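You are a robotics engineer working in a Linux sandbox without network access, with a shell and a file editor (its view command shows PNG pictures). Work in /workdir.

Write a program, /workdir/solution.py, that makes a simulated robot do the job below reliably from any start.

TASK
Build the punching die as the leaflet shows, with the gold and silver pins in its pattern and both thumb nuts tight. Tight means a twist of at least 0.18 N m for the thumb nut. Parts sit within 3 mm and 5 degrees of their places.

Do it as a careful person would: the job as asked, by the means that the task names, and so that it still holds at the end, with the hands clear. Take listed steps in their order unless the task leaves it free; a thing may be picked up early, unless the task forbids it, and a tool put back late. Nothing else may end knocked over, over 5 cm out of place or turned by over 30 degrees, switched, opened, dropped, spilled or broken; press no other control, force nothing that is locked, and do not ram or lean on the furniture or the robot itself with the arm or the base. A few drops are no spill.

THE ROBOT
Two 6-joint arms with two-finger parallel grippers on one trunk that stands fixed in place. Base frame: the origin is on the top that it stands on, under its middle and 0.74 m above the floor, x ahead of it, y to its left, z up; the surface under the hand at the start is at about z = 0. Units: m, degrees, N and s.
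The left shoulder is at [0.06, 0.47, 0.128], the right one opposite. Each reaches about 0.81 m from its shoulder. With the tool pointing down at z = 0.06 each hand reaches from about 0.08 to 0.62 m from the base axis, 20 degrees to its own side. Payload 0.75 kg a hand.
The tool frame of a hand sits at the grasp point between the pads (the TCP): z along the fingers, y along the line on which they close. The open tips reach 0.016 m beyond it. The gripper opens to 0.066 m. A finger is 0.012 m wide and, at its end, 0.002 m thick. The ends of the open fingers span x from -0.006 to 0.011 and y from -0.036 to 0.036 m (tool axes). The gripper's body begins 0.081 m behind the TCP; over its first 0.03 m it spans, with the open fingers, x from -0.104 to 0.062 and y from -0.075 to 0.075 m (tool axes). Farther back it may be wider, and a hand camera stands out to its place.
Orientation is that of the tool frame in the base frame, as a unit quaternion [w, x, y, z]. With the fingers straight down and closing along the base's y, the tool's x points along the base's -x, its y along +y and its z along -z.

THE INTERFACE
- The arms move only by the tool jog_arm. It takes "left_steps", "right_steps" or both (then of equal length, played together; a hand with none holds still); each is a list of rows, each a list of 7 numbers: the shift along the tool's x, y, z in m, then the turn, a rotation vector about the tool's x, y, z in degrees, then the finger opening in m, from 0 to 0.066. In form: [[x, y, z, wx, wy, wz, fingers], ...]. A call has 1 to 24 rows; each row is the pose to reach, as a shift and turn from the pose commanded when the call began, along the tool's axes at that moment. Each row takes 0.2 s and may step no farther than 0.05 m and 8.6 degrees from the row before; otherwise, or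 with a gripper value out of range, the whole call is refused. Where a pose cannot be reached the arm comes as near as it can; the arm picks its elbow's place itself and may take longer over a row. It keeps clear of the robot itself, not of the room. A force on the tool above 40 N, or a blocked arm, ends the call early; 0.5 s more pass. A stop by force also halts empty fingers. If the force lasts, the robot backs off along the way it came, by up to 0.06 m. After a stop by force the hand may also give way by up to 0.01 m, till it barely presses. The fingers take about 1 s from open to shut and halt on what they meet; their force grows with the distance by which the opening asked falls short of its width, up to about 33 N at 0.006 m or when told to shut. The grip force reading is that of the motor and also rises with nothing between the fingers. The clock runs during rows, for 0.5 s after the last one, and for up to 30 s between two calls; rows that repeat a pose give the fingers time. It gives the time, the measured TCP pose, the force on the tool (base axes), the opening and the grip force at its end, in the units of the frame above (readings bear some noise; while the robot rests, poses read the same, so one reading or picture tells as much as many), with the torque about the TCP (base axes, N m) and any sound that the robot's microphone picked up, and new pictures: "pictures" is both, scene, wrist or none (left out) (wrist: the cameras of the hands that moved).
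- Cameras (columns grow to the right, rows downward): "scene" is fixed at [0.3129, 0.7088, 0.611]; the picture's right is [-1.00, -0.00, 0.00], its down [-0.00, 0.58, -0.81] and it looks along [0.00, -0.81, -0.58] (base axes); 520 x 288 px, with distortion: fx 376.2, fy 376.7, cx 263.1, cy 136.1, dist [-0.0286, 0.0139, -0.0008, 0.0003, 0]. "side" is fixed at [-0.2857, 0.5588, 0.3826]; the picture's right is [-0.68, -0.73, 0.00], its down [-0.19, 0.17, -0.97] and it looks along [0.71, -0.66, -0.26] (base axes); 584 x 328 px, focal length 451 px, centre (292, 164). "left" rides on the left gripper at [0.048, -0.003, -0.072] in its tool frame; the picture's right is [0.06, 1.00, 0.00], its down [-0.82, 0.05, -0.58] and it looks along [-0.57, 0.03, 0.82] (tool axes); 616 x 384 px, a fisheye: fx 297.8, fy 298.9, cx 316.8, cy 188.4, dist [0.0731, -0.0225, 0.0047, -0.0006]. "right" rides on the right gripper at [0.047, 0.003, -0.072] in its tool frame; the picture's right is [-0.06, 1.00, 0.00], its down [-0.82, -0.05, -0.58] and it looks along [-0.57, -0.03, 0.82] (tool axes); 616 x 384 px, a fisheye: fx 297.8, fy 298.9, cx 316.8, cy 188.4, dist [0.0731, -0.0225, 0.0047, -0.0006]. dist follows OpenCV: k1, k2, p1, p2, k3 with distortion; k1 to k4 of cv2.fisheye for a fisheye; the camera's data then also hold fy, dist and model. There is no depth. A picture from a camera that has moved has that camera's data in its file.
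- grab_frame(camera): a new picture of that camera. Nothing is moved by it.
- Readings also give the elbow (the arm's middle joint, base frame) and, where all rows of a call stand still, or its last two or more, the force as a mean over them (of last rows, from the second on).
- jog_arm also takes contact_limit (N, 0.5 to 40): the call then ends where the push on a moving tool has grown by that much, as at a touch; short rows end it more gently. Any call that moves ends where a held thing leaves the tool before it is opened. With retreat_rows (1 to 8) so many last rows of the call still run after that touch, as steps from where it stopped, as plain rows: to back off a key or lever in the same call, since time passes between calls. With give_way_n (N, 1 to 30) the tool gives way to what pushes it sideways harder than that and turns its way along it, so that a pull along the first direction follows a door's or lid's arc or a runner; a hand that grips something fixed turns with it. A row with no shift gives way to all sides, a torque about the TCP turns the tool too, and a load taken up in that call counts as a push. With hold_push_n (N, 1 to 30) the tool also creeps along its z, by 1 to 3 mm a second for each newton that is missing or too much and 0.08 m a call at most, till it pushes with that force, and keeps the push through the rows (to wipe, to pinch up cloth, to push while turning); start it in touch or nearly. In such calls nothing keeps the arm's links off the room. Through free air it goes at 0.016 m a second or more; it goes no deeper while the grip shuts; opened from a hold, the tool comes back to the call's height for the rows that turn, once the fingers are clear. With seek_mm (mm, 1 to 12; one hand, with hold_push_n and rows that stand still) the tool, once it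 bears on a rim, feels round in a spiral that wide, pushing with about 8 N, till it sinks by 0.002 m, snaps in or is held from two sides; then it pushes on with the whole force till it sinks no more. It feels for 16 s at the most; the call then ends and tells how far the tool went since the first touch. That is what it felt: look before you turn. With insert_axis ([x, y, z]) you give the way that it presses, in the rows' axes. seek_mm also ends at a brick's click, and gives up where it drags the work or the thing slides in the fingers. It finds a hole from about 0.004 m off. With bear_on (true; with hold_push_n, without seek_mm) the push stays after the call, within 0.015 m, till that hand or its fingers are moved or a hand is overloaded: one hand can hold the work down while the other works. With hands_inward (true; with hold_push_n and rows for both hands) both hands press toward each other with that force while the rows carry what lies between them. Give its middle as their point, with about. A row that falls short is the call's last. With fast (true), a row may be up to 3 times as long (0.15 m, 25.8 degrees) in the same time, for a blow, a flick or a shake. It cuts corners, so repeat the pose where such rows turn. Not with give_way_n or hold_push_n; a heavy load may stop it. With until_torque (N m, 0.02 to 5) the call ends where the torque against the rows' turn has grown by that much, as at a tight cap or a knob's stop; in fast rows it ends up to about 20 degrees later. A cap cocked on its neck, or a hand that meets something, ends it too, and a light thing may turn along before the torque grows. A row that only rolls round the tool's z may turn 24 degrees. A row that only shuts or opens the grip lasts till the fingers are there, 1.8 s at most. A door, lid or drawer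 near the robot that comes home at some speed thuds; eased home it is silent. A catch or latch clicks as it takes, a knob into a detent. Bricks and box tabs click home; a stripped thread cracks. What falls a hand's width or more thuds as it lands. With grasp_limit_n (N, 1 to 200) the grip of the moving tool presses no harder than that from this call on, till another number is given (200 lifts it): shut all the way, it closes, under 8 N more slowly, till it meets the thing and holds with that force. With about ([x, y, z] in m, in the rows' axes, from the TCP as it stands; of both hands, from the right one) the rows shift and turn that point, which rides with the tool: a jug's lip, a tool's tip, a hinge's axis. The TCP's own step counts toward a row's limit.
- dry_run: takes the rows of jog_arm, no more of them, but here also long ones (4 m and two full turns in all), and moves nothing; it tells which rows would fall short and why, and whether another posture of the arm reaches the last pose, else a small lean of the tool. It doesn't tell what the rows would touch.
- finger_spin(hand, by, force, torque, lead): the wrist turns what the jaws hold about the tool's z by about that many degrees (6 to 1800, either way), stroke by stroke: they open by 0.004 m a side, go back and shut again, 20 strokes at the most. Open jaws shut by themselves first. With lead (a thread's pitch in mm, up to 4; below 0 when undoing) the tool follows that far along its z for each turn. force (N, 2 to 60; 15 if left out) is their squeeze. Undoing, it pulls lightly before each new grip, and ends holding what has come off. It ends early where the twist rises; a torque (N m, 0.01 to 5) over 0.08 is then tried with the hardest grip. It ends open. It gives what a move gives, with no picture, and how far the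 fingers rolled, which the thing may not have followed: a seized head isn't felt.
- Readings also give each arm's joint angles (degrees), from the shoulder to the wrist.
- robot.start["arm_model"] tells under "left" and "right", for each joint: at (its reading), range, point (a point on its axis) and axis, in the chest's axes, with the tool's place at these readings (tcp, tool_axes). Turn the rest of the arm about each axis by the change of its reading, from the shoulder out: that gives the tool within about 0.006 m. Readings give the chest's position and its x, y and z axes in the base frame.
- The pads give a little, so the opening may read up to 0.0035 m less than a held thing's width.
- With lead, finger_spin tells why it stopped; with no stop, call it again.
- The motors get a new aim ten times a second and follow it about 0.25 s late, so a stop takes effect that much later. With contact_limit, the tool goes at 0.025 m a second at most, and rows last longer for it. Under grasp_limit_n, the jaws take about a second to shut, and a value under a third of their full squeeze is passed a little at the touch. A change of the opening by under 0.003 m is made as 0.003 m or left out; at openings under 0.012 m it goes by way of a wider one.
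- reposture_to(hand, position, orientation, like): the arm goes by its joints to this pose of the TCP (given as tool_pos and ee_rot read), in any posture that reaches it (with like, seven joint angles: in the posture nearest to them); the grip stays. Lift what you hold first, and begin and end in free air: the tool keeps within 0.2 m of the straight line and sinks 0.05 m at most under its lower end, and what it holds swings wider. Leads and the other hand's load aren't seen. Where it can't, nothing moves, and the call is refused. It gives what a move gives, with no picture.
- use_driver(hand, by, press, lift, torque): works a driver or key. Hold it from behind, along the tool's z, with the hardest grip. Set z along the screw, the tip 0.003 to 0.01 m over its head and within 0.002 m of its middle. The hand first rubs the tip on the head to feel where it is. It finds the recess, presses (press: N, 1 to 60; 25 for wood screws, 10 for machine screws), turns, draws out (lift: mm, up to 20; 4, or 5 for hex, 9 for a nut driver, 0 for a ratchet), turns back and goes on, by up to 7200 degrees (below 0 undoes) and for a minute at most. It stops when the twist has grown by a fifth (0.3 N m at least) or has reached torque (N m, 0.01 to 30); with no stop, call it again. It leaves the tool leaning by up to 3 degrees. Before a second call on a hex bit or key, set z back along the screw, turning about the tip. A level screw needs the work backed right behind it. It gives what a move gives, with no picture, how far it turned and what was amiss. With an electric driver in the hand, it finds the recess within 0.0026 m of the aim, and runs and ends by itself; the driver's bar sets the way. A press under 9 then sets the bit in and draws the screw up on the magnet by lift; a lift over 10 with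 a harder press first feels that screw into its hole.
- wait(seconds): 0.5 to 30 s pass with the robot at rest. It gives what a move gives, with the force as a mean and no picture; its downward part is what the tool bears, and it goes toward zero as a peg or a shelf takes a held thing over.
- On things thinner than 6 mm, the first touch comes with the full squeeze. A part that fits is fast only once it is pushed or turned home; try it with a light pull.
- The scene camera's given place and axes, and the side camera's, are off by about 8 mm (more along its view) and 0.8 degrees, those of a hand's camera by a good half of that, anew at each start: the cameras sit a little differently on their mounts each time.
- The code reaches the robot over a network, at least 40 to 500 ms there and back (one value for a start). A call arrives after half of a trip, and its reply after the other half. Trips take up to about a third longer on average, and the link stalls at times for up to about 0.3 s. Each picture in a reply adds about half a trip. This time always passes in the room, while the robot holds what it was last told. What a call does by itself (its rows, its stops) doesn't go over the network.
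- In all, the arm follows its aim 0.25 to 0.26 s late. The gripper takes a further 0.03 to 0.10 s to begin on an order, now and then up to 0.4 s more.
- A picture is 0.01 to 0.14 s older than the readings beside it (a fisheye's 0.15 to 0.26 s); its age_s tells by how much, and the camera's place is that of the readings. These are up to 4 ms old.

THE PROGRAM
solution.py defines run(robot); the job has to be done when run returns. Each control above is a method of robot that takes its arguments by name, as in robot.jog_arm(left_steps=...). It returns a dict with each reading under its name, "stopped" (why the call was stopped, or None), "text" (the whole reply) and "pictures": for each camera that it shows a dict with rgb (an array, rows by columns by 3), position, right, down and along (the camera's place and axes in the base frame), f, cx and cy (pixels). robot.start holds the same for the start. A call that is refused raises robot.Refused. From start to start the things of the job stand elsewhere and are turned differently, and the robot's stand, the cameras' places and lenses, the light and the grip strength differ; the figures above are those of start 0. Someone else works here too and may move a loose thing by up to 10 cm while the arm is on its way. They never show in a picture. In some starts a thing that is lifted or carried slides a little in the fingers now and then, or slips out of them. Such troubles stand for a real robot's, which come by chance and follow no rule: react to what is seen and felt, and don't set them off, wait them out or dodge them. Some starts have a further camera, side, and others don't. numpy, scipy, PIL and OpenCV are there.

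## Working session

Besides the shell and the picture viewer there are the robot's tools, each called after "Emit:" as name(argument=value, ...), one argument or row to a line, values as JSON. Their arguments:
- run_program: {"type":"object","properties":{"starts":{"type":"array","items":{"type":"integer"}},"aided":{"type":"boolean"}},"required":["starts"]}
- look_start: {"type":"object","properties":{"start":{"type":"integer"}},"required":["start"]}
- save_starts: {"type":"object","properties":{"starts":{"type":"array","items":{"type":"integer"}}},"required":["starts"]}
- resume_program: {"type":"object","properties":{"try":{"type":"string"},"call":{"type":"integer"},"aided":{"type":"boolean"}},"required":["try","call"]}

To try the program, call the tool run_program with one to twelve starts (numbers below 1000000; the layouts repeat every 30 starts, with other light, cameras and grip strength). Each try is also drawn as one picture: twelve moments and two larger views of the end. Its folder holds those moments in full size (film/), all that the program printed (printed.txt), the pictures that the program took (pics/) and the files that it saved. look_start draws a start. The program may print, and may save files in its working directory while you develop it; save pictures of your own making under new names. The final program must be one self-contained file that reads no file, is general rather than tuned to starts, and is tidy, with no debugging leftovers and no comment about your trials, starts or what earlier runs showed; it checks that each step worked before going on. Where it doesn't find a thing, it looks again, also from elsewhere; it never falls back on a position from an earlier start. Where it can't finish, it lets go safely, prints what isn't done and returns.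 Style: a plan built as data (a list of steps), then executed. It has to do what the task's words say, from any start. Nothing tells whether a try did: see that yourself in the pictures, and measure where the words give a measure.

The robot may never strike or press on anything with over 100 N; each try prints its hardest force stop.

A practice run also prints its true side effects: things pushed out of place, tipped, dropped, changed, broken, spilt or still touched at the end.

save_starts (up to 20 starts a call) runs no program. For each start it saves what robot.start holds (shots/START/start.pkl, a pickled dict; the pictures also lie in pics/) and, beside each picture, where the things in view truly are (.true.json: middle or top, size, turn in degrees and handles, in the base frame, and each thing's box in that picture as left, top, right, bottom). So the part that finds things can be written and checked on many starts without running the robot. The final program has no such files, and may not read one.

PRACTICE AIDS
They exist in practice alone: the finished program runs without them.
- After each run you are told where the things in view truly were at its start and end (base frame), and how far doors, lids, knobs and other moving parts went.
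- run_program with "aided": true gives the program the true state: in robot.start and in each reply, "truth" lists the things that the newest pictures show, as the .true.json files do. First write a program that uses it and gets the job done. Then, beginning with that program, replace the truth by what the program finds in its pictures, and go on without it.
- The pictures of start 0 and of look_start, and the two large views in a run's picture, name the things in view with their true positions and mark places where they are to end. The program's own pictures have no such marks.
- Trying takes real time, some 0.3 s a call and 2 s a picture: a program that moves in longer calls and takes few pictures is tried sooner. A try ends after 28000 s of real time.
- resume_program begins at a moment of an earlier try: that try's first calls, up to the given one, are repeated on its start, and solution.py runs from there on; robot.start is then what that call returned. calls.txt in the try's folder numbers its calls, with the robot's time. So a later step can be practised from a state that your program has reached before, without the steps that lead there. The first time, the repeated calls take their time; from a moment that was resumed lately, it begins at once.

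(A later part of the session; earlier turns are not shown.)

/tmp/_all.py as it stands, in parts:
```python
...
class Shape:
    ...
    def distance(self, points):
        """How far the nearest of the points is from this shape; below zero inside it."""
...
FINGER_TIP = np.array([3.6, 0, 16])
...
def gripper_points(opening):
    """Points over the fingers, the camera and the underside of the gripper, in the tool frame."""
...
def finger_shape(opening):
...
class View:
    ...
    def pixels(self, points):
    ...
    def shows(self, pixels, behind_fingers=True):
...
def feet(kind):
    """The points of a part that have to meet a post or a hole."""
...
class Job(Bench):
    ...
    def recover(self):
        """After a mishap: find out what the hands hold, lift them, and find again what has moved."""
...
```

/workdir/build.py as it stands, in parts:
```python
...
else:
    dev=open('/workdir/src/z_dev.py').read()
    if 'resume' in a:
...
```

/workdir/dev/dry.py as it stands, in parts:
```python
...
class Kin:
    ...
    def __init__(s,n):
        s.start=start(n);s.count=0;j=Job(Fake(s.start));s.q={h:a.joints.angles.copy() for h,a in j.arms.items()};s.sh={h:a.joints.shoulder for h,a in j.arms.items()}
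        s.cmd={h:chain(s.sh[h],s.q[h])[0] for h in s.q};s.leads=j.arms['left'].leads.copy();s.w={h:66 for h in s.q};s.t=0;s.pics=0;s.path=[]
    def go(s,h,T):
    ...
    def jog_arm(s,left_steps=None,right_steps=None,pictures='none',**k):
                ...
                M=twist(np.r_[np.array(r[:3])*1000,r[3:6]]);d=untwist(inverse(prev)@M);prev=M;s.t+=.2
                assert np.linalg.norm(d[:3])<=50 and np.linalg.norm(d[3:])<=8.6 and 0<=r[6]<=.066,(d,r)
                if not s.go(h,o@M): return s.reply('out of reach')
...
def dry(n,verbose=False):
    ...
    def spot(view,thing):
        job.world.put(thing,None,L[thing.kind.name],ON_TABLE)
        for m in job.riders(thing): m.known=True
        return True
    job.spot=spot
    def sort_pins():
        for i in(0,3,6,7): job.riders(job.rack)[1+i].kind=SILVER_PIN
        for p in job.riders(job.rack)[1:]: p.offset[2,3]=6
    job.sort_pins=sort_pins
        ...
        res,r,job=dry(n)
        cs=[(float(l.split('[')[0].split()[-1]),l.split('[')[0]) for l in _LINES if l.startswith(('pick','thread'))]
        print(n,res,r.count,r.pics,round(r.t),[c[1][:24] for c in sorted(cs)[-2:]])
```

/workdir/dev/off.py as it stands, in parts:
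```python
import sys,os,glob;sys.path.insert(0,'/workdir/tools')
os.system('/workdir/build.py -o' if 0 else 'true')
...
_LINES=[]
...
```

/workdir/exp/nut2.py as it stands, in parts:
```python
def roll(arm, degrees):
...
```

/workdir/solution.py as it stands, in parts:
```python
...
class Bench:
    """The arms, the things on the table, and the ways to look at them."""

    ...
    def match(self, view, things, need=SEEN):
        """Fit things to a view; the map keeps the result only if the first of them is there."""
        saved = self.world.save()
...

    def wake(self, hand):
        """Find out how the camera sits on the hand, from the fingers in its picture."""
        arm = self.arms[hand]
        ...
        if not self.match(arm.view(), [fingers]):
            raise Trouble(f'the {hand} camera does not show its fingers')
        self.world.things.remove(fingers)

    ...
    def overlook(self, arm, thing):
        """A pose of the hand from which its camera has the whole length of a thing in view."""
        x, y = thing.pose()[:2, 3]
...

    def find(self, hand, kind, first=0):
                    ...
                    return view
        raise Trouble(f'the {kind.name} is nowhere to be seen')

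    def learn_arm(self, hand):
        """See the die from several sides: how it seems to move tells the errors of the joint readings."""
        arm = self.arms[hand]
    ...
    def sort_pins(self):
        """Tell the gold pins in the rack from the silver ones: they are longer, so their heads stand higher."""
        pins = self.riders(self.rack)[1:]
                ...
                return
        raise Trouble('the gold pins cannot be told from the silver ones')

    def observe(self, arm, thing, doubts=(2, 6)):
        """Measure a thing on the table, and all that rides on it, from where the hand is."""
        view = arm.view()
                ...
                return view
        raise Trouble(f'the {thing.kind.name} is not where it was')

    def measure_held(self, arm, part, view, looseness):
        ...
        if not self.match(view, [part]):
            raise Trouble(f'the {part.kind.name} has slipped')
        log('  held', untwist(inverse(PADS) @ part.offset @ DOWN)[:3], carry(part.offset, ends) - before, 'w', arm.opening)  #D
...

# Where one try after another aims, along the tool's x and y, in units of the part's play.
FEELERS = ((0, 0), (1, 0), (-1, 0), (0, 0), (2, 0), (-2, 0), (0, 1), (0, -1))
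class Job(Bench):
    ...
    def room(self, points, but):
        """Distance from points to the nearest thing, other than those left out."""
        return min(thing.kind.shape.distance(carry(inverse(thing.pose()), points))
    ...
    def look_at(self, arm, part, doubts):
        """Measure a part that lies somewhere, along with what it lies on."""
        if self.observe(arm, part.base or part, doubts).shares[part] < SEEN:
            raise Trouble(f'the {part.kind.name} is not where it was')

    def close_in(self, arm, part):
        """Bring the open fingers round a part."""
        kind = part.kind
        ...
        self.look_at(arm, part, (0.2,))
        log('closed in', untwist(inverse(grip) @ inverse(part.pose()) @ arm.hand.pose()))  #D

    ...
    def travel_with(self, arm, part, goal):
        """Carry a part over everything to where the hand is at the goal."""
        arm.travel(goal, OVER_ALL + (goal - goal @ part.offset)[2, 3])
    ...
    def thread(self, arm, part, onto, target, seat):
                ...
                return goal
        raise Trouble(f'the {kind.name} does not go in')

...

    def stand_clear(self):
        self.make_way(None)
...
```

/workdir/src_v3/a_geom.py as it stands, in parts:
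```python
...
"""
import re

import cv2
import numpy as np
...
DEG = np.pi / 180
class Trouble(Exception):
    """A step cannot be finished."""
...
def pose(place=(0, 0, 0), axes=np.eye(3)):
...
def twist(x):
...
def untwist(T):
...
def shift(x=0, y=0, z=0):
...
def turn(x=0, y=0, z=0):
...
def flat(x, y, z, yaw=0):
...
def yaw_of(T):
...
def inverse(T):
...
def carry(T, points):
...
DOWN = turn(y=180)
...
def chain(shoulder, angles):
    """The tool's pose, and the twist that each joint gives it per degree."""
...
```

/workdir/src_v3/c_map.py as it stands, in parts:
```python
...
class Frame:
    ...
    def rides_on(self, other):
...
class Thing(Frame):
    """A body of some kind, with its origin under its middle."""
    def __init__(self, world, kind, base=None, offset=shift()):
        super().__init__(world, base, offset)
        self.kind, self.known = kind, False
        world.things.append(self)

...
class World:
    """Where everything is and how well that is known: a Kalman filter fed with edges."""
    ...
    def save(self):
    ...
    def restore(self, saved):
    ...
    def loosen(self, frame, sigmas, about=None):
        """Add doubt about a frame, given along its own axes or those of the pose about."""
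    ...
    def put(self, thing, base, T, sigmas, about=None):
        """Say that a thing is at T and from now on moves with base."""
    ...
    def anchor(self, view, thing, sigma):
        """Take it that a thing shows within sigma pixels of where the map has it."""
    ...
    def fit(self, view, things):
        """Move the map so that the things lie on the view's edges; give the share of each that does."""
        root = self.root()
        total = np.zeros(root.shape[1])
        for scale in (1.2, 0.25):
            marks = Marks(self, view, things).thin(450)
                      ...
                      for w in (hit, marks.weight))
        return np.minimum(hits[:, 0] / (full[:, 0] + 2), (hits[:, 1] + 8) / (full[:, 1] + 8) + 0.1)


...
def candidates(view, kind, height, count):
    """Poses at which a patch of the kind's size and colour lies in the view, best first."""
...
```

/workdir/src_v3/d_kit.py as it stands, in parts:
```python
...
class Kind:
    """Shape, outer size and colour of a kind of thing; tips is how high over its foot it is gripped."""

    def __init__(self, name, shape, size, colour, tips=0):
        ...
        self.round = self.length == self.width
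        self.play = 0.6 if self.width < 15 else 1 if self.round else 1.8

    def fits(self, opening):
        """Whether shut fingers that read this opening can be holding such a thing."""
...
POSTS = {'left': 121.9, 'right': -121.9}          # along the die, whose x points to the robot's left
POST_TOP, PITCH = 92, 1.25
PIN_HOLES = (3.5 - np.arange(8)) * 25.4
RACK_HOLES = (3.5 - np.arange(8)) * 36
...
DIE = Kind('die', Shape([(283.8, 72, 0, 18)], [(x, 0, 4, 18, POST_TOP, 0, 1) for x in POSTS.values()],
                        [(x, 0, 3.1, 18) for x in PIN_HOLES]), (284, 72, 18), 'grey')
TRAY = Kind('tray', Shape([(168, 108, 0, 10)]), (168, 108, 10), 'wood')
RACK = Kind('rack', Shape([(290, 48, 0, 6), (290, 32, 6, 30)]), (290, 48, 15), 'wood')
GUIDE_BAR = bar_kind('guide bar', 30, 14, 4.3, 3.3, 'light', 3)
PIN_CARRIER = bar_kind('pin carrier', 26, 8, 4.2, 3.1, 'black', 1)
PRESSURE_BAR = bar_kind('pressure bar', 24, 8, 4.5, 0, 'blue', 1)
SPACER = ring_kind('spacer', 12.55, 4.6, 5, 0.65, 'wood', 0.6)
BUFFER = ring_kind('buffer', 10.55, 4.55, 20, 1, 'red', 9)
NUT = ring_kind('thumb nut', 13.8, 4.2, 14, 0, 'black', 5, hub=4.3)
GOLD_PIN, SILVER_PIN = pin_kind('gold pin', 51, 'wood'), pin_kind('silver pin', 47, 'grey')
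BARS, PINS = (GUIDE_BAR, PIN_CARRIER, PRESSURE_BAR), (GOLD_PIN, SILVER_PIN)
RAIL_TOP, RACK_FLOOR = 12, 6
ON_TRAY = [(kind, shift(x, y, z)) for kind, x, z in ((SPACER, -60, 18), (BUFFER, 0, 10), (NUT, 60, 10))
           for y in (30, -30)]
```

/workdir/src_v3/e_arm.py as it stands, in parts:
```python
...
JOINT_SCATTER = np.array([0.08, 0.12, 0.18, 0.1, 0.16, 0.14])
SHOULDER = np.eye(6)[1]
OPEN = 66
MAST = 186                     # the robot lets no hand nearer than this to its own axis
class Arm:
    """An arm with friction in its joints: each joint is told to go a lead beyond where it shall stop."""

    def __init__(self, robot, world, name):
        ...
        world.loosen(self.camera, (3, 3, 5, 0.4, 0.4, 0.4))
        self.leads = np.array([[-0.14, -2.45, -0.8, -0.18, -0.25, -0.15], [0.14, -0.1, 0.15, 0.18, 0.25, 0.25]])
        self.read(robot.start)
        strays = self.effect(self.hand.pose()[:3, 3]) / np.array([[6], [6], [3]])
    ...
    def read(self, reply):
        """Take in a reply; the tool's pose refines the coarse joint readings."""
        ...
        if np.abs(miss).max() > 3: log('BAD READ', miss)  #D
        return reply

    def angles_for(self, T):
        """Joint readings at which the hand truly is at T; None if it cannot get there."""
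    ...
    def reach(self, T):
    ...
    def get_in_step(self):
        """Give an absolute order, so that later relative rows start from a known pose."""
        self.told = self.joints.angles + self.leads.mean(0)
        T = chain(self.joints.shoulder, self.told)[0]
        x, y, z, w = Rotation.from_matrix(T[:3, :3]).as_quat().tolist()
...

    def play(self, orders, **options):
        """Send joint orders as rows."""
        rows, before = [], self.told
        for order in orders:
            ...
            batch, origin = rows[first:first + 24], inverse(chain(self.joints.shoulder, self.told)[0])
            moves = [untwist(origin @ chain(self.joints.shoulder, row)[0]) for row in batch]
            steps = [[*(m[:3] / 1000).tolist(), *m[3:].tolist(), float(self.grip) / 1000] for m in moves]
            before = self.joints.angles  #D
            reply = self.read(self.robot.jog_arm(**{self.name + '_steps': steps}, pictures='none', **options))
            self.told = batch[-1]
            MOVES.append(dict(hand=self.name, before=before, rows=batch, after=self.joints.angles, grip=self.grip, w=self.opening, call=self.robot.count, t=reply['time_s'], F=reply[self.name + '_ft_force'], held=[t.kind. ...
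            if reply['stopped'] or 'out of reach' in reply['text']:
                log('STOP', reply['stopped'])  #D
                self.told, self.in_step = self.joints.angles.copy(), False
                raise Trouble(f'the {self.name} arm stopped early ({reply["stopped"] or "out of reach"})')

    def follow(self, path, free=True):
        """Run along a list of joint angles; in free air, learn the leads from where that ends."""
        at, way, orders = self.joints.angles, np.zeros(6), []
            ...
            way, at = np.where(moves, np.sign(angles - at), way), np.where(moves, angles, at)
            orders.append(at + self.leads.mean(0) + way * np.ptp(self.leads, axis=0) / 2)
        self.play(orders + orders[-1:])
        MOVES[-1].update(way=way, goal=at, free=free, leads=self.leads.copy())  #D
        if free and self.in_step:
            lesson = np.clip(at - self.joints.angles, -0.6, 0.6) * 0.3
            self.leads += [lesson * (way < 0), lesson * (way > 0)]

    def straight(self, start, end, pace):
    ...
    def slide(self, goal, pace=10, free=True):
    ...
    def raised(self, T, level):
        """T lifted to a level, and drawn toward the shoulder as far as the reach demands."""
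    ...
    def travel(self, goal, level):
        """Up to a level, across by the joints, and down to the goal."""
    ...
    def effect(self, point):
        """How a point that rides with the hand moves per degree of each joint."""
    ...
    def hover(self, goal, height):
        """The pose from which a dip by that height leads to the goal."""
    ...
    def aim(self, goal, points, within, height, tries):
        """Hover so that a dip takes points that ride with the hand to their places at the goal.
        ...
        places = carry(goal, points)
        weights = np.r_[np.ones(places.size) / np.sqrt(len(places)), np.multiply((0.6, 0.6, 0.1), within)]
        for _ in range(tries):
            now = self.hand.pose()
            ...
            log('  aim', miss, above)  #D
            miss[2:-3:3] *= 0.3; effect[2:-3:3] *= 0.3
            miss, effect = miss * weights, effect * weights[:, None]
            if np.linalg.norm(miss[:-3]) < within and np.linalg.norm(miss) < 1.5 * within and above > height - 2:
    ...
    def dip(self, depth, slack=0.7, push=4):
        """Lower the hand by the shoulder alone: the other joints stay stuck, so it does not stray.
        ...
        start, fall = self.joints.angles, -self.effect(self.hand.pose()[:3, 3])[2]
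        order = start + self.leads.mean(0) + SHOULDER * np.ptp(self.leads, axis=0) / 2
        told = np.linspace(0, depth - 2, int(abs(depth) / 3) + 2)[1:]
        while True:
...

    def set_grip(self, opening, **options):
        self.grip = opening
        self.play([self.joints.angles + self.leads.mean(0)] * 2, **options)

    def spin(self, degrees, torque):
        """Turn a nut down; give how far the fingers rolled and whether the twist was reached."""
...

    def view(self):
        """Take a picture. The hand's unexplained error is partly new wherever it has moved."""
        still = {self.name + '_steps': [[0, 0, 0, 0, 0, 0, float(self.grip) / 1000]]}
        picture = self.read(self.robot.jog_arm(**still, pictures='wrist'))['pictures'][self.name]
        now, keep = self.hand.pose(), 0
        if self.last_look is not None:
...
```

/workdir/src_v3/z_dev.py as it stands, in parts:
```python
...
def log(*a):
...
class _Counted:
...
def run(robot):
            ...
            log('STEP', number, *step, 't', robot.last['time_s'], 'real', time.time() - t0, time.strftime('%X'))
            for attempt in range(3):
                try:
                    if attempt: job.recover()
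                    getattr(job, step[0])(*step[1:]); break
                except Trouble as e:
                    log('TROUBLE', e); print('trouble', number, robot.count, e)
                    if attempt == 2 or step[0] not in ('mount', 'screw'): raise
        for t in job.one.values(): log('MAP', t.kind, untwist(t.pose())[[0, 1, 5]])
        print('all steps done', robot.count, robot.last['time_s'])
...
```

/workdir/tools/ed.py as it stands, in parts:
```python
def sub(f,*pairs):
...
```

```bash
cd /workdir && cat > /tmp/e.py <<'E'
import sys;sys.path.insert(0,'/workdir/tools')
from ed import sub
sub('a_geom.py','import re\n\n','')
sub('c_map.py',
"        self.kind, self.known = kind, False\n","        self.kind, self.known, self.fallen = kind, False, False\n",
'''        """Move the map so that the things lie on the view's edges; give the share of each that does."""''',
'''        """Move the map so that the things lie on the view's edges; give the share of each that does.

        The others ride on the first, so they vouch for it where they cover it up.
        """''',
'''        return np.minimum(hits[:, 0] / (full[:, 0] + 2), (hits[:, 1] + 8) / (full[:, 1] + 8) + 0.1)
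''','''        shares = np.minimum(hits[:, 0] / (full[:, 0] + 2), (hits[:, 1] + 8) / (full[:, 1] + 8) + 0.1)
        shares[0] = max(shares[0], np.average(shares, weights=full.sum(1)))
        return shares
''')
sub('d_kit.py',
"POST_TOP, PITCH = 92, 1.25\n","POST_TOP, POST_STEP, PITCH = 92, 81, 1.25         # the threaded end is thinner than the post below the step\n",
"30, 14, 4.3, 3.3, 'light', 3)","30, 14, 4.3, 3.3, 'light', -2)",
"26, 8, 4.2, 3.1, 'black', 1)","26, 8, 4.2, 3.1, 'black', -5)",
"24, 8, 4.5, 0, 'blue', 1)","24.2, 8, 4.5, 0, 'blue', -5)",
"""        self.play = 0.6 if self.width < 15 else 1 if self.round else 1.8
""","""        self.play = 0.6 if self.width < 15 else 1 if self.round else 1.4
        self.headings = range(0, 360, 15 if self.round else 180)
        self.feet = np.array([(x, 0, 0) for x in ((0,) if self.round else POSTS.values())])
""",
'''    """Shape, outer size and colour of a kind of thing; tips is how high over its foot it is gripped."""''',
'''    """Shape, outer size and colour of a kind of thing.

    tips is how high over its underside the fingertips take it; its feet have to meet a post or a hole.
    """''')
sub('e_arm.py',
"SHOULDER = np.eye(6)[1]\n","SHOULDER, ROLL = np.eye(6)[[1, 5]]\nSWING = 150                    # how far the last joint rolls either way\n",
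'''    """An arm with friction in its joints: each joint is told to go a lead beyond where it shall stop."""''',
'''    """An arm with soft joints: each is told an angle that makes up for its sag and for its friction's drag."""''',
"""        self.leads = np.array([[-0.14, -2.45, -0.8, -0.18, -0.25, -0.15], [0.14, -0.1, 0.15, 0.18, 0.25, 0.25]])
""","""        self.sag = np.array([0, 1.28, 0.32, 0, 0, -0.05])
        self.drag = np.array([0.14, 1.18, 0.48, 0.18, 0.25, 0.2])
""",
"        self.told = self.joints.angles + self.leads.mean(0)\n","        self.told = self.joints.angles - self.sag\n",
'''    def play(self, orders, **options):
        """Send joint orders as rows."""
''','''    def jog(self, moves, pictures='none'):
        """Send twists of the tool as the rows of one call."""
        rows = [[*(move[:3] / 1000).tolist(), *move[3:].tolist(), float(self.grip) / 1000] for move in moves]
        reply = self.read(self.robot.jog_arm(**{self.name + '_steps': rows}, pictures=pictures))
        if reply['stopped'] or 'out of reach' in reply['text']:
            self.told, self.in_step = self.joints.angles.copy(), False
            raise Trouble(f'the {self.name} arm stopped early ({reply["stopped"] or "out of reach"})')
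        return reply

    def play(self, orders):
        """Go through a list of joint orders."""
''',
'''            moves = [untwist(origin @ chain(self.joints.shoulder, row)[0]) for row in batch]
            steps = [[*(m[:3] / 1000).tolist(), *m[3:].tolist(), float(self.grip) / 1000] for m in moves]
            before = self.joints.angles  #D
            reply = self.read(self.robot.jog_arm(**{self.name + '_steps': steps}, pictures='none', **options))
''','''            before = self.joints.angles  #D
            self.jog([untwist(origin @ chain(self.joints.shoulder, row)[0]) for row in batch])
            reply = self.robot.last  #D
''',
'''            if reply['stopped'] or 'out of reach' in reply['text']:
                log('STOP', reply['stopped'])  #D
                self.told, self.in_step = self.joints.angles.copy(), False
                raise Trouble(f'the {self.name} arm stopped early ({reply["stopped"] or "out of reach"})')

    def follow''','''
    def follow''',
"in free air, learn the leads from where that ends","in free air, learn sag and drag from where that ends",
"orders.append(at + self.leads.mean(0) + way * np.ptp(self.leads, axis=0) / 2)","orders.append(at - self.sag + way * self.drag)",
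"leads=self.leads.copy())","sag=self.sag, drag=self.drag)",
'''            lesson = np.clip(at - self.joints.angles, -0.6, 0.6) * 0.3
            self.leads += [lesson * (way < 0), lesson * (way > 0)]
''','''            lesson = np.clip(at - self.joints.angles, -0.6, 0.6) * 0.15
            self.sag, self.drag = self.sag - lesson * np.abs(way), np.clip(self.drag + lesson * way, 0.05, 2)
''',
"        weights = np.r_[np.ones(places.size) / np.sqrt(len(places)), np.multiply((0.6, 0.6, 0.1), within)]\n",
"        weights = np.r_[np.tile((1, 1, 0.3), len(places)) / np.sqrt(len(places)), np.multiply((0.6, 0.6, 0.1), within)]\n",
"            miss[2:-3:3] *= 0.3; effect[2:-3:3] *= 0.3\n","",
"        order = start + self.leads.mean(0) + SHOULDER * np.ptp(self.leads, axis=0) / 2\n","        order = start - self.sag + SHOULDER * self.drag\n",
'''    def set_grip(self, opening, **options):
        self.grip = opening
        self.play([self.joints.angles + self.leads.mean(0)] * 2, **options)
''','''    def shake_down(self, depth):
        """Lower the hand slowly while it sways by a few mm, so that what it holds finds its way."""
        fall, rows = -self.effect(self.hand.pose()[:3, 3])[2], np.arange(1, 24)
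        orders = self.joints.angles - self.sag + SHOULDER * self.drag + np.outer(rows / 23, SHOULDER * depth / fall[1])
        orders[:, 0] += 0.4 * np.sin(2 * np.pi * rows * 4 / 23)
        orders[:, 4] += 0.8 * np.sin(2 * np.pi * rows * 6 / 23)
        self.play([*orders, orders[-1]])

    def set_grip(self, opening):
        self.grip = opening
        self.play([self.joints.angles - self.sag] * 2)
''')
s=open('/workdir/src/e_arm.py').read()
a=s.index('    def spin(self');b=s.index('    def view(self')
s=s[:a]+'''    def roll_to(self, angle):
        """Turn the last joint alone; give the twist, in N m, with which it then bears clockwise."""
        way = angle - self.told[5]
        parts = np.linspace(0, way, int(abs(way) / 22) + 2)[1:]
        reply = self.jog(np.outer([*parts, way], ROLL))
        self.told = self.told + ROLL * way
        return -np.dot(reply[self.name + '_moment'], chain(self.joints.shoulder, self.joints.angles)[0][:3, 2])

'''+s[b:]
open('/workdir/src/e_arm.py','w').write(s)
sub('e_arm.py',
'''        still = {self.name + '_steps': [[0, 0, 0, 0, 0, 0, float(self.grip) / 1000]]}
        picture = self.read(self.robot.jog_arm(**still, pictures='wrist'))['pictures'][self.name]
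''','''        picture = self.jog([np.zeros(6)], 'wrist')['pictures'][self.name]
''')
E
python3 /tmp/e.py
cat > src/f_job.py <<'E'
# ---------------------------------------------------------------- seeing

SEEN = 0.45                    # share of a thing's outline that has to lie on edges
OVER_ALL = POST_TOP + 22       # what travels keeps above this height
PADS = shift(3, 0, 12)         # where the pads bear, in the tool frame

# Standard deviations of twists.
ON_TABLE = np.array([1, 1, 0.02, 0.005, 0.005, 1])
FALLEN = np.array([0, 0, 7, 2, 3, 0])
SEATED = np.array([0.3, 0.3, 0.1, 0.4, 0.4, 0])
SLID = np.array([3, 0.2, 4, 1, 4, 0.5])

# Places of the hand (x, y, z, yaw) from which the left or the right camera overlooks the table.
LOOKOUTS = {'left': ((265, 150, 290, 0), (215, 230, 260, 0), (350, 170, 260, 0), (170, 130, 270, 0)),
            'right': ((265, -150, 290, 0), (330, -365, 290, 90), (380, -170, 250, 0), (170, -130, 270, 0))}


class Bench:
    """The arms, the things on the table, and the ways to look at them."""

    def __init__(self, robot):
        self.world = world = World()
        self.arms = {name: Arm(robot, world, name) for name in ('left', 'right')}
        self.one = {kind: Thing(world, kind) for kind in (DIE, TRAY, RACK, *BARS)}
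        self.die, self.tray, self.rack = self.one[DIE], self.one[TRAY], self.one[RACK]
        riders = [Thing(world, kind, self.tray, offset) for kind, offset in ON_TRAY]
        riders += [Thing(world, GOLD_PIN, self.rack, shift(x, 0, RACK_FLOOR - 2)) for x in RACK_HOLES]
        for thing in riders:
            world.loosen(thing, SEATED + (0, 0, 2 * (thing.kind in PINS), 0, 0, 0))
        self.missed = None

    def riders(self, base):
        return [thing for thing in self.world.things if thing.rides_on(base) and thing is not base]

    def room(self, points, but):
        """Distance from points to the nearest thing, other than those left out."""
        return min(thing.kind.shape.distance(carry(inverse(thing.pose()), points))
                   for thing in self.world.things if thing.known and thing not in but)

    def match(self, view, things, need=SEEN):
        """Fit things to a view; the map keeps the result only if the first of them is there."""
        saved = self.world.save()
        snap(self, view, things)  #D
        shares = self.world.fit(view, things)
        overlay(self, view, things, shares, saved)  #D
        if shares[0] < need:
            self.world.restore(saved)
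            return {}
        return dict(zip(things, shares))

    def wake(self, hand):
        """Find out how the camera sits on the hand, from the fingers in its picture."""
        arm = self.arms[hand]
        arm.get_in_step()
        view = arm.view()
        fingers = Thing(self.world, Kind('fingers', finger_shape(arm.opening), (0, 0, 0), ''), arm.hand)
        seen = self.match(view, [fingers])
        self.world.things.remove(fingers)
        if not seen:
            raise Trouble(f'the {hand} camera does not show its fingers')

    def make_way(self, arm):
        for other in self.arms.values():
            if other is not arm and other.hand.pose()[1, 3] * other.side < 350:
                other.travel(flat(240, 400 * other.side, 200, 0) @ DOWN, 200)

    def spot(self, view, thing):
        """Look for a thing anywhere in a view. One view says little about tilts, so doubt is kept."""
        before, was_known, best = self.world.save(), thing.known, (0.6, None)
        group, heading = [thing, *self.riders(thing)], yaw_of(thing.pose()) if thing.known else 90
        height = RAIL_TOP / 2 if thing.fallen else RAIL_TOP * (thing.kind in BARS)
        for guess in candidates(view, thing.kind, height, 3):
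            ways = sorted((guess, guess @ turn(z=180)), key=lambda T: -np.cos((yaw_of(T) - heading) * DEG))
            for T in ways[:1 + (thing is self.tray and not was_known)]:
                self.world.put(thing, None, T, ON_TABLE * (60, 60, 1, 1, 1, 20) + FALLEN * thing.fallen)
                self.world.anchor(view, thing, 4)
                rough = self.world.doubt.copy()
                snap(self, view, group)  #D
                shares = self.world.fit(view, group)
                overlay(self, view, group, shares, before)  #D
                share = (shares[0] + np.median(shares)) / 2
                middle = carry(thing.pose(), [(0, 0, thing.kind.height / 2)])
                if share > best[0] and not (thing.fallen and self.room(middle, group) < 0):
                    self.world.doubt = rough
                    self.world.anchor(view, thing, 1.5)
                    best = share, self.world.save()
                self.world.restore(before)
            if best[0] > 0.8:
                break
        thing.known = was_known
        if best[1]:
            self.world.restore(best[1])
            for member in group:
                member.known = True
        return best[1] is not None

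    def overlook(self, arm, thing):
        """A pose of the hand from which its camera has the whole length of a thing in view."""
        x, y = thing.pose()[:2, 3]
        bearing = np.arctan2(y - arm.joints.shoulder[1], x - arm.joints.shoulder[0]) / DEG
        yaw = bearing + (yaw_of(thing.pose()) - bearing) % 180 - 90
        return arm.raised(flat(x, y, 260, yaw) @ shift(-35) @ DOWN, 0)

    def search(self, arm, thing, first=0):
        """Look from one place after another until a thing has been seen from end to end."""
        places = [flat(*place) @ DOWN for place in np.roll(LOOKOUTS[arm.name], -first, 0)]
        self.make_way(arm)
        arm.grip = OPEN
        for place in [None] * (thing.known or thing.fallen) + places:
            for closer in (False, True):
                arm.travel(self.overlook(arm, thing) if closer or place is None else place, OVER_ALL + 60)
                view = arm.view()
                if not self.spot(view, thing):
                    break
                ends = carry(thing.pose(), [(x * thing.kind.length / 2, 0, thing.kind.height) for x in (-1, 1)])
                if closer or view.shows(view.pixels(ends)).all():
                    return True
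        return False

    def find(self, hand, kind, first=0):
        if not self.search(self.arms[hand], self.one[kind], first):
            raise Trouble(f'the {kind.name} is nowhere to be seen')

    def find_again(self, thing):
        """Search for a thing that has been moved or has fallen, with the free hands, the nearer one first."""
        arms = sorted(self.arms.values(), key=lambda arm: -arm.side * thing.pose()[1, 3])
        if not any(self.search(arm, thing) for arm in arms if not self.riders(arm.hand)):
            raise Trouble(f'the {thing.kind.name} is nowhere to be seen')
        log('found again', thing.kind, untwist(thing.pose()))  #D

    def learn_arm(self, hand):
        """See the die from several sides: how it seems to move tells the errors of the joint readings."""
        arm = self.arms[hand]
        self.find(hand, DIE)
        for x, y, z, yaw in ((40, 35, 210, 0), (170, 0, 170, -70), (110, 30, 135, 10)):
            arm.travel(self.die.pose() @ flat(x * arm.side, y, z, yaw * arm.side - 90) @ DOWN, OVER_ALL)
            self.observe(arm, self.die, (0.1, 4))
            log('learn', arm.joints.offset, untwist(self.die.pose())[[0, 1, 5]])  #D

    def sort_pins(self):
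        """Tell the gold pins in the rack from the silver ones: they are longer, so their heads stand higher."""
        pins = self.riders(self.rack)
        for along, ahead in ((-70, -40), (70, -40), (-30, 10), (30, 10), (-120, -60), (120, -60)):
            arm = self.arms['left' if along > 0 else 'right']
            x, y, _ = carry(self.rack.pose(), (along, 0, 0))
            self.make_way(arm)
            arm.travel(arm.raised(shift(x + ahead, y, 190) @ DOWN, 0), OVER_ALL)
            self.observe(arm, self.rack, (2, 8))
            pins.sort(key=lambda pin: pin.offset[2, 3])
            log('heights', np.array([pin.offset[2, 3] for pin in self.riders(self.rack)]))  #D
            if along > 0 and pins[4].offset[2, 3] - pins[3].offset[2, 3] > 1.8:
                for number, pin in enumerate(pins):
                    pin.kind = SILVER_PIN if number < 4 else GOLD_PIN
                    self.world.put(pin, self.rack, self.rack.pose() @ shift(pin.offset[0, 3], 0, RACK_FLOOR), SEATED)
                return
        raise Trouble('the gold pins cannot be told from the silver ones')

    def observe(self, arm, thing, doubts=(2, 6)):
        """Measure a thing on the table, and all that rides on it, from where the hand is."""
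        view = arm.view()
        for doubt in doubts:
            self.world.loosen(thing, ON_TABLE * (doubt, doubt, 1, 1, 1, doubt / 3))
            view.shares = self.match(view, [thing, *self.riders(thing)])
            if view.shares:
                return view
        self.missed = thing
        raise Trouble(f'the {thing.kind.name} is not where it was')

    def look_at(self, arm, part, doubts):
        """Measure a part that lies somewhere, along with what it lies on."""
        if self.observe(arm, part.base or part, doubts).shares[part] < 0.35:
            if part.base is self.tray:
                self.missed, part.fallen = part, True
            raise Trouble(f'the {part.kind.name} is not where it was')

    def measure_held(self, arm, part, view, looseness):
        """Find out how a part lies between the pads; if it is not where it was, it may have slid."""
        before = carry(part.offset, part.kind.feet)  #D
        for sigmas, need in ((looseness, 0.7 if part.kind in BARS else SEEN), (SLID, SEEN)):
            self.world.loosen(part, sigmas, arm.hand.pose() @ PADS)
            if self.match(view, [part], need):
                log('  held', untwist(inverse(PADS) @ part.offset @ DOWN)[:3], carry(part.offset, part.kind.feet) - before, 'w', arm.opening)  #D
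                return
        raise Trouble(f'the {part.kind.name} has slipped')


# ---------------------------------------------------------------- handling

# Where one try after another aims, along the tool's x and y, in units of the part's play.
FEELERS = np.array(((0, 0), (0, 0), (-1, 0), (1, 0), (0, -1), (0, 1), (-2, 0), (2, 0)))
TIGHT, TIGHT_ENOUGH = 0.3, 0.24        # N m as read, of which the wrist's friction is about 0.04
NUT_BEARS = 84.5                       # below this height a nut may meet the pressure bar


class Hands(Bench):
    """Taking, carrying and fitting parts."""

    def choose(self, arm, options, opening, but, rise):
        """Of (cost, hand pose) pairs, the pose with the easiest reach and room for the gripper, or None."""
        least, best, points = np.inf, None, gripper_points(opening)
        for cost, T in options:
            angles = arm.angles_for(shift(z=rise) @ T)
            if angles is not None and arm.angles_for(T) is not None:
                cost += max(50 - angles[2], 0) + abs(angles[5]) / 30
                if cost < least and (room := self.room(carry(T, points), but)) > 0.5:
                    least, best = min((least, best), (cost + 3 * max(8 - room, 0), T), key=lambda pair: pair[0])
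        if best is not None: log('choose', least, self.room(carry(best, points), but), arm.angles_for(best))  #D
        return best

    def grip_for(self, arm, part):
        """The hand's pose for the best grip on a part. A nut is taken on the axis of the last joint."""
        kind = part.kind
        tips = max(kind.tips, 0.6 - part.pose()[2, 3])
        options = [(lean / 2 + abs(along) / 4, part.pose() @ flat(along, 0, tips + 4, yaw) @ turn(y=-lean) @ DOWN
                    @ inverse(PADS) @ shift(3 * (kind is NUT)))
                   for along in ((0,) if kind.round else (0, -20, 20, -40, 40, -60, 60)) for yaw in kind.headings
                   for lean in ((0, 10, 20) if kind in PINS else (0,))]
        return self.choose(arm, options, kind.width + 12, (part, part.base), 40)

    def close_in(self, arm, part):
        """Bring the open fingers round a part."""
        kind, hold = part.kind, self.grip_for(arm, part)
        if hold is None:
            raise Trouble(f'the {arm.name} hand cannot get at the {kind.name}')
        log('pick', kind.name)  #D
        grip, height = inverse(part.pose()) @ hold, kind.height - kind.tips + 4
        above = shift(z=height + 20) @ hold
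        self.make_way(arm)
        arm.grip = OPEN if self.room(carry(above, gripper_points(OPEN)), [part]) > 6 else kind.width + 12
        arm.travel(above, OVER_ALL + 16)
        self.look_at(arm, part, (2, 6))
        arm.grip = kind.width + 12
        arm.slide(arm.hover(part.pose() @ grip, height))
        self.look_at(arm, part, (0.2, 2))
        arm.aim(part.pose() @ grip, carry(PADS, kind.feet / 5), 0.8, height, 6)
        arm.dip((arm.hand.pose() - part.pose() @ grip)[2, 3], push=2)
        self.look_at(arm, part, (0.2, 2))
        log('closed in', untwist(inverse(grip) @ inverse(part.pose()) @ arm.hand.pose()))  #D

    def shut_on(self, arm, part):
        arm.set_grip(0)
        log('grip', arm.opening)  #D
        if not part.kind.fits(arm.opening):
            raise Trouble(f'the fingers missed the {part.kind.name}')

    def pick(self, arm, part):
        """Take a part, which the fingers draw to their middle, and lift it."""
        self.close_in(arm, part)
        self.shut_on(arm, part)
        hand = arm.hand.pose()
        lies = inverse(hand) @ part.pose()
        pinched = (inverse(lies) @ PADS)[:3, 3] * (not part.kind.round, 0, 1)
        centred = hand @ shift(y=-carry(lies, pinched)[1]) @ lies
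        self.world.put(part, arm.hand, centred, (0.7, 0.4, 0.5, 1, 1, 1), hand @ PADS)
        part.fallen = False
        arm.slide(shift(z=40) @ hand, free=False)
        if part.kind not in PINS:
            self.measure_held(arm, part, arm.view(), (0.3, 0.1, 0.3, 0.2, 0.5, 0.2))

    def travel_with(self, arm, part, goal):
        """Carry a part over everything to where the hand is at the goal."""
        arm.travel(goal, OVER_ALL + (goal - goal @ part.offset)[2, 3] - min(part.kind.tips, 0))

    def let_go(self, arm, width):
        arm.set_grip(width + 10)
        arm.slide(shift(z=max(30, OVER_ALL - arm.hand.pose()[2, 3])) @ arm.hand.pose(), free=False)

    def set_down(self, arm, part):
        """Put a part on a free spot of the table that both hands can reach."""
        kind, line = part.kind, np.linspace(*part.kind.feet[[0, -1]], 9) + (0, 0, 5)
        spots = [flat(x, y, 0, 90) for x in range(210, 400, 10) for y in range(-90, 100, 15)]
        spots = [T for T in spots
                 if all(a.angles_for(shift(*T[:2, 3], 90) @ DOWN) is not None for a in self.arms.values())]
        spot = max(spots, key=lambda T: min(self.room(carry(T, line), [part]), 45) - abs(T[1, 3]) / 20 - T[0, 3] / 50)
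        options = [(0, spot @ turn(z=yaw) @ inverse(part.offset)) for yaw in kind.headings]
        hold = self.choose(arm, options, kind.width + 10, [part], 50)
        if hold is None:
            raise Trouble(f'there is no room to put the {kind.name} down')
        self.make_way(arm)
        self.travel_with(arm, part, arm.hover(hold, 8 - min(kind.tips, 0)))
        self.measure_held(arm, part, arm.view(), (1, 0.2, 1, 0.5, 1.5, 0))
        arm.dip(part.pose()[2, 3] + 1.5, push=1)
        log('down', untwist(part.pose()))  #D
        self.world.put(part, None, flat(*part.pose()[:2, 3], 0, yaw_of(part.pose())), ON_TABLE)
        self.let_go(arm, kind.width)

    def fetch(self, arm, part):
        """Get a part into the hand, by way of the other hand if need be."""
        other, = (other for other in self.arms.values() if other is not arm)
        if not part.known:
            self.find_again(part)
        if not part.rides_on(arm.hand):
            if not part.rides_on(other.hand) and self.grip_for(arm, part) is None:
                self.pick(other, part)
            if part.rides_on(other.hand):
                self.set_down(other, part)
            self.pick(arm, part)

    def foot_height(self, part, onto):
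        return carry(inverse(onto.pose()) @ part.pose(), part.kind.feet)[:, 2].max()

    def thread(self, arm, part, onto, x, mouth, seat):
        """Start a held part on its post or in its hole. Gives the hand's pose for each height of the part."""
        kind = part.kind
        options = [(0, onto.pose() @ flat(x, 0, seat, yaw) @ inverse(part.offset)) for yaw in kind.headings]
        hold = self.choose(arm, options, kind.width + 10, (part, onto), mouth - seat + 25)
        if hold is None:
            raise Trouble(f'the {arm.name} hand cannot get at the place of the {kind.name}')
        heading = yaw_of(inverse(onto.pose()) @ hold @ part.offset)
        log('thread', kind.name)  #D

        def goal(z, y=0):
            return onto.pose() @ flat(x, y, z, heading) @ inverse(part.offset)

        self.make_way(arm)
        for attempt, nudge in enumerate(FEELERS * kind.play):
            aside = arm.raised(goal(mouth + 20, 65), 0)
            if attempt:
                arm.travel(aside, aside[2, 3])
            else:
                self.travel_with(arm, part, aside)
            self.measure_held(arm, part, self.observe(arm, self.die), (0.6, 0.2, 0.6, 0.5, 1.5, 0.3))
            arm.travel(arm.hover(goal(mouth), 4), goal(mouth + 16)[2, 3])
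            if kind.round:
                self.observe(arm, self.die, (0.1, 2))
            arm.aim(goal(mouth) @ shift(*nudge), carry(part.offset, kind.feet), 0.3 if kind in PINS else 0.45, 3.5, 16)
            left = arm.dip(self.foot_height(part, onto) - mouth + 7, slack=3, push=1)
            if attempt and left > 4:
                arm.shake_down(3)
            if kind is NUT:
                arm.roll_to(SWING)
            self.measure_held(arm, part, arm.view(), (0.3, 0.1, 0.3, 0.2, 0.2 if kind in PINS else 1.5, 0.2))
            log('dipped', attempt, carry(inverse(onto.pose() @ flat(x, 0, mouth, heading)) @ part.pose(), kind.feet) - kind.feet)  #D
            if self.foot_height(part, onto) < mouth - (0.8 if kind is NUT else 3):
                return goal
            if kind is NUT:
                arm.roll_to(-SWING)
        raise Trouble(f'the {kind.name} does not go in')

    def work_down(self, arm, bar, goal, level):
        """Shake a bar down past a level; where an end catches, ease it back and try a little aside."""
        for nudge in FEELERS:
            arm.slide(arm.hover(goal(level), 4.5), 6, free=False)
            arm.aim(goal(level) @ shift(*nudge), carry(bar.offset, bar.kind.feet), 0.5, 3.5, 2)
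            arm.shake_down(self.foot_height(bar, self.die) - level + 5)
            self.measure_held(arm, bar, arm.view(), (0.3, 0.1, 0.3, 0.2, 2, 0.2))
            log('worked', level, nudge, carry(inverse(self.die.pose()) @ bar.pose(), bar.kind.feet)[:, 1:])  #D
            if self.foot_height(bar, self.die) < level - 1.5:
                return
        raise Trouble(f'the {bar.kind.name} jams on the posts')

    def lower(self, arm, part, goal, seat):
        """Bring a part that has been started down to its seat; a nut stays where its thread has caught."""
        if part.kind in BARS:
            for level in sorted({POST_STEP, seat + 6}, reverse=True):
                self.work_down(arm, part, goal, level)
        elif part.kind is not NUT:
            arm.slide(arm.hover(goal(seat), 3), 6, free=False)
            left = arm.dip((arm.hand.pose() - goal(seat))[2, 3] + 0.5, push=3)
            log('seated', left)  #D
            if left > 6:
                arm.shake_down(left)

    def sits(self, arm, part, place, at_hand):
        """Whether a part shows at its place on the die, from where the hand is or else from other sides."""
        for yaw in [None] * at_hand + [-90, -90 - 60 * arm.side]:
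            if yaw is not None:
                look = self.die.pose() @ flat(place[0, 3], 0, OVER_ALL + 15, yaw) @ shift(-15) @ DOWN
                arm.grip = OPEN
                arm.travel(arm.raised(look, 0), OVER_ALL)
            self.world.put(part, self.die, self.die.pose() @ place, (0.3, 0.3, 2, 0.1, 0.1, 0.05))
            share = self.observe(arm, self.die).shares[part]
            log('mounted', share, untwist(inverse(place) @ part.offset))  #D
            if share > SEEN and (part.offset - place)[2, 3] < (3.5 if part.kind in PINS else 2):
                self.world.put(part, self.die, self.die.pose() @ place, (0.3, 0.3, 0.1, 0.05, 0.05, 0.1))
                return True
        self.lose(part)
        return False

    def lose(self, part):
        self.world.put(part, None, flat(*part.pose()[:2, 3], 0, yaw_of(part.pose())), ON_TABLE)
        part.known, part.fallen = False, True

    def stroke(self, arm, nut, bears):
        """Roll a gripped nut on, in shorter steps as it comes to bear; give the highest twist."""
        peak, end, twists = 0, SWING, []
        while arm.told[5] < end - 1 and peak < TIGHT:
            step = 6 if bears or peak > 0.16 else 20 if nut.offset[2, 3] < NUT_BEARS else 100
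            step = min(step, end - arm.told[5])
            twists.append(arm.roll_to(arm.told[5] + step))
            peak = max(twists)
            nut.nudge(np.array([0, 0, -step / 360 * PITCH * (peak < 0.2), 0, 0, 0]))
            if peak > 0.2:
                end = min(end, arm.told[5] + 50)
        log('stroke', np.array(twists), 'w', arm.opening)  #D
        return peak


class Job(Hands):
    """The steps of the plan, and what is done after a mishap."""

    part = None

    def mount(self, kind, hand, onto, x, mouth, seat):
        """Fetch a part, start it at the height of the mouth, lower it to its seat and see that it sits."""
        arm, onto = self.arms[hand], self.one[onto]
        place = shift(x, 0, seat + (0 if onto is self.die else onto.offset[2, 3]))
        self.part = part = self.part or min(
            (thing for thing in self.world.things if thing.kind is kind and not thing.rides_on(self.die)),
            key=lambda thing: np.linalg.norm(thing.pose()[:3, 3] - arm.joints.shoulder))
        over_place = np.linalg.norm((self.die.pose() @ place - part.pose())[:2, 3]) < 8
        if over_place and not part.rides_on(arm.hand) and self.sits(arm, part, place, False):
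            return
        self.fetch(arm, part)
        if onto is not self.die:
            self.world.loosen(onto, (0.2, 0.2, 0, 0, 0, 0.08))
        self.lower(arm, part, self.thread(arm, part, onto, x, mouth, seat), seat)
        self.world.put(part, self.die, self.die.pose() @ place, SEATED)
        self.let_go(arm, kind.width)
        if not self.sits(arm, part, place, True):
            raise Trouble(f'the {kind.name} does not sit in its place')

    def screw(self, hand, down_to=0):
        """Turn the nut on that hand's post, stroke by stroke, until it is down to a height or tight."""
        arm, peaks = self.arms[hand], []
        nut, = (part for part in self.riders(self.die) if part.kind is NUT and part.offset[0, 3] * arm.side > 0)
        self.world.loosen(nut, (0, 0, 1, 0, 0, 0))
        self.close_in(arm, nut)
        for _ in range(16):
            arm.set_grip(NUT.width + 12)
            idle = arm.roll_to(-SWING)  #D
            arm.roll_to(-SWING) if 0 else 0  #D
            self.world.loosen(nut, (0, 0, 0.3, 0, 0, 0))
            self.look_at(arm, nut, (0.3, 2))
            log('nut at', hand, nut.offset[2, 3], 'idle', idle, 'die', untwist(self.die.pose())[[0, 1, 5]])  #D
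            if nut.offset[2, 3] < down_to:
                return self.let_go(arm, NUT.width)
            hold = nut.pose() @ shift(z=NUT.tips + FINGER_TIP[2]) @ DOWN
            hold = hold @ turn(z=yaw_of(inverse(hold) @ arm.hand.pose()))
            arm.aim(hold, [(0, 0, PADS[2, 3])], 0.5, 0, 4)
            if (high := (arm.hand.pose() - hold)[2, 3]) > 1:
                arm.dip(high + 0.5, push=1)
            log('  on nut', untwist(inverse(hold) @ arm.hand.pose()))  #D
            self.shut_on(arm, nut)
            peaks.append(self.stroke(arm, nut, max(peaks, default=0) > 0.16))
            if nut.offset[2, 3] < NUT_BEARS and (peaks[-1] >= TIGHT or sum(p >= TIGHT_ENOUGH for p in peaks) > 2):
                return self.let_go(arm, NUT.width)
        raise Trouble(f'the {hand} thumb nut does not get tight')

    def stand_clear(self):
        self.make_way(None)

    def take_stock(self):
        """Find out what the hands still hold, and lift them clear."""
        for arm in self.arms.values():
            arm.set_grip(arm.grip)
            for part in self.riders(arm.hand):
                if not part.kind.fits(arm.opening):
                    self.lose(part)
            if arm.grip == 0 and not self.riders(arm.hand):
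                arm.set_grip(arm.opening + 10)
            arm.travel(arm.raised(arm.hand.pose(), OVER_ALL + 50), 0)

    def carry_out(self, step, mishaps):
        """Do one step of the plan, trying it again after a mishap. Gives what went wrong in the end, if anything."""
        self.part, mishap = None, None
        for _ in range(6):
            try:
                if mishap:
                    self.take_stock()
                    missed, self.missed = self.missed, None
                    if missed:
                        self.find_again(missed)
                getattr(self, step[0])(*step[1:])
                return None
            except mishaps as error:
                mishap = error
                log('TROUBLE', error); print('trouble', step[:3], self.arms['left'].robot.count, str(error)[:90])  #D
        return mishap

    def give_up(self, mishaps):
        """Put down what the hands hold and take them out of the way."""
        try:
            self.take_stock()
            for arm in self.arms.values():
                for part in self.riders(arm.hand):
                    self.set_down(arm, part)
            self.stand_clear()
        except mishaps as error:
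            print(f'The hands could not be cleared: {error}.')


# ---------------------------------------------------------------- the plan

def on_posts(kind, seat):
    return [('mount', kind, hand, DIE, x, POST_TOP, seat) for hand, x in POSTS.items()]


def over_posts(kind, seat):
    return 'mount', kind, 'right', DIE, 0, POST_TOP, seat


def in_holes(kind, holes):
    return [('mount', kind, 'left' if hole <= 4 else 'right', PIN_CARRIER, PIN_HOLES[hole - 1], 8, 18 - kind.height)
            for hole in holes]


PLAN = [
    ('wake', 'left'),
    ('wake', 'right'),
    ('learn_arm', 'right'),
    *(('find', 'right', bar, 1) for bar in BARS),
    ('find', 'right', RACK, 2),
    ('learn_arm', 'left'),
    ('find', 'left', TRAY, 1),
    ('sort_pins',),
    *on_posts(SPACER, 18),
    over_posts(GUIDE_BAR, 23),
    *on_posts(BUFFER, 37),
    over_posts(PIN_CARRIER, 57),
    *in_holes(GOLD_PIN, (1, 3, 8, 6)),
    *in_holes(SILVER_PIN, (7, 5, 2, 4)),
    over_posts(PRESSURE_BAR, 75),
    *on_posts(NUT, 89),
    ('screw', 'right', NUT_BEARS),
    ('screw', 'left'),
    ('screw', 'right'),
    ('screw', 'left'),
    ('stand_clear',),
]


def describe(step):
    return ' '.join(getattr(word, 'name', word) for word in step[:3] if isinstance(word, (str, Kind)))


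def run(robot):
    job, mishaps = Job(robot), (Trouble, robot.Refused, np.linalg.LinAlgError)
    for number, step in enumerate(PLAN):
        mishap = job.carry_out(step, mishaps)
        if mishap:
            print(f'Stopped because {mishap}. Not done: {"; ".join(map(describe, PLAN[number:-1]))}.')
            job.give_up(mishaps)
            return
    print('The punching die is built and both thumb nuts are tight.')
E
python3 - <<'E'
import sys;sys.path.insert(0,'/workdir/tools')
from ed import sub
sub('f_job.py','''            idle = arm.roll_to(-SWING)  #D
            arm.roll_to(-SWING) if 0 else 0  #D
''','''            arm.roll_to(-SWING)
            idle = arm.robot.last[hand + '_moment'][2]  #D
''')
sub('z_dev.py','''            for attempt in range(3):
                try:
                    if attempt: job.recover()
                    getattr(job, step[0])(*step[1:]); break
                except Trouble as e:
                    log('TROUBLE', e); print('trouble', number, robot.count, e)
                    if attempt == 2 or step[0] not in ('mount', 'screw'): raise
''','''            mishaps = (Trouble, robot.Refused, np.linalg.LinAlgError)
            if mishap := job.carry_out(step, mishaps):
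                print('GAVE UP at', number, describe(step), robot.count); job.give_up(mishaps); return
''')
E
./build.py && sed -i 's/job.riders(job.rack)\[1+i\]/job.riders(job.rack)[i]/; s/for p in job.riders(job.rack)\[1:\]/for p in job.riders(job.rack)/; s/for m in job.riders(thing)/for m in [thing,*job.riders(thing)]/' dev/dry.py && python3 - <<'E'
p='/workdir/dev/dry.py';s=open(p).read()
s=s.replace("s.leads=j.arms['left'].leads.copy()","a=j.arms['left'];s.leads=np.array([-a.sag-a.drag,-a.sag+a.drag])")
s=s.replace("        return r\n    def reposture","""        if hasattr(s,'job'):
            for h,a in s.job.arms.items():
                n=[t for t in s.job.riders(s.job.die) if t.kind is NUT and t.offset[0,3]*a.side>0]
                if n and s.w[h]<30: r[h+'_moment']=[0,0,float(np.interp(n[0].offset[2,3],(82,82.3,82.6),(.4,.19,.04)))+(.12*(n[0].offset[2,3]<82.3))]
        s.last=r
        return r
    def reposture""")
s=s.replace("np.linalg.norm(d[3:])<=8.6 and","(np.linalg.norm(d[3:])<=8.6 or (np.abs(d[:5]).max()<1e-6 and abs(d[5])<=24)) and")
s=s.replace("""cs=[(float(l.split('[')[0].split()[-1]),l.split('[')[0]) for l in _LINES if l.startswith(('pick','thread'))]
        print(n,res,r.count,r.pics,round(r.t),[c[1][:24] for c in sorted(cs)[-2:]])""","""cs=[(round(float(l.split()[2]),1),round(float(l.split()[1]),1),m[:20]) for l,m in zip(_LINES,_LINES[1:]) if l.startswith('choose') and m.startswith(('pick','thread'))]
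        print(n,res,r.count,r.pics,round(r.t),sorted(cs)[:2],max(cs,key=lambda c:c[1]))""")
open(p,'w').write(s)
E
time python3 dev/dry.py 0 1 2 3
```

```text
0 FAIL 16 ('mount', gold pin, 'left') the left hand cannot get at the place of the spacer 221 78 410 [(16.5, 0.4, 'pick spacer'), (16.5, 0.4, 'pick spacer')] (100.5, 7.4, 'pick spacer')
1 FAIL 16 ('mount', gold pin, 'left') the left hand cannot get at the place of the spacer 221 78 410 [(13.9, 0.1, 'pick spacer'), (13.9, 0.1, 'pick spacer')] (74.4, 3.6, 'pick spacer')
2 FAIL 16 ('mount', gold pin, 'left') the left hand cannot get at the place of the spacer 224 79 418 [(17.1, 0.4, 'pick spacer'), (17.1, 0.4, 'pick spacer')] (76.7, 9.4, 'pick spacer')
3 FAIL 16 ('mount', gold pin, 'left') the left hand cannot get at the place of the spacer 220 77 414 [(9.8, 0.4, 'pick spacer'), (9.8, 0.4, 'pick spacer')] (83.7, 28.8, 'pick spacer')
real	0m15.334s
user	0m14.403s
sys	0m0.149s
```

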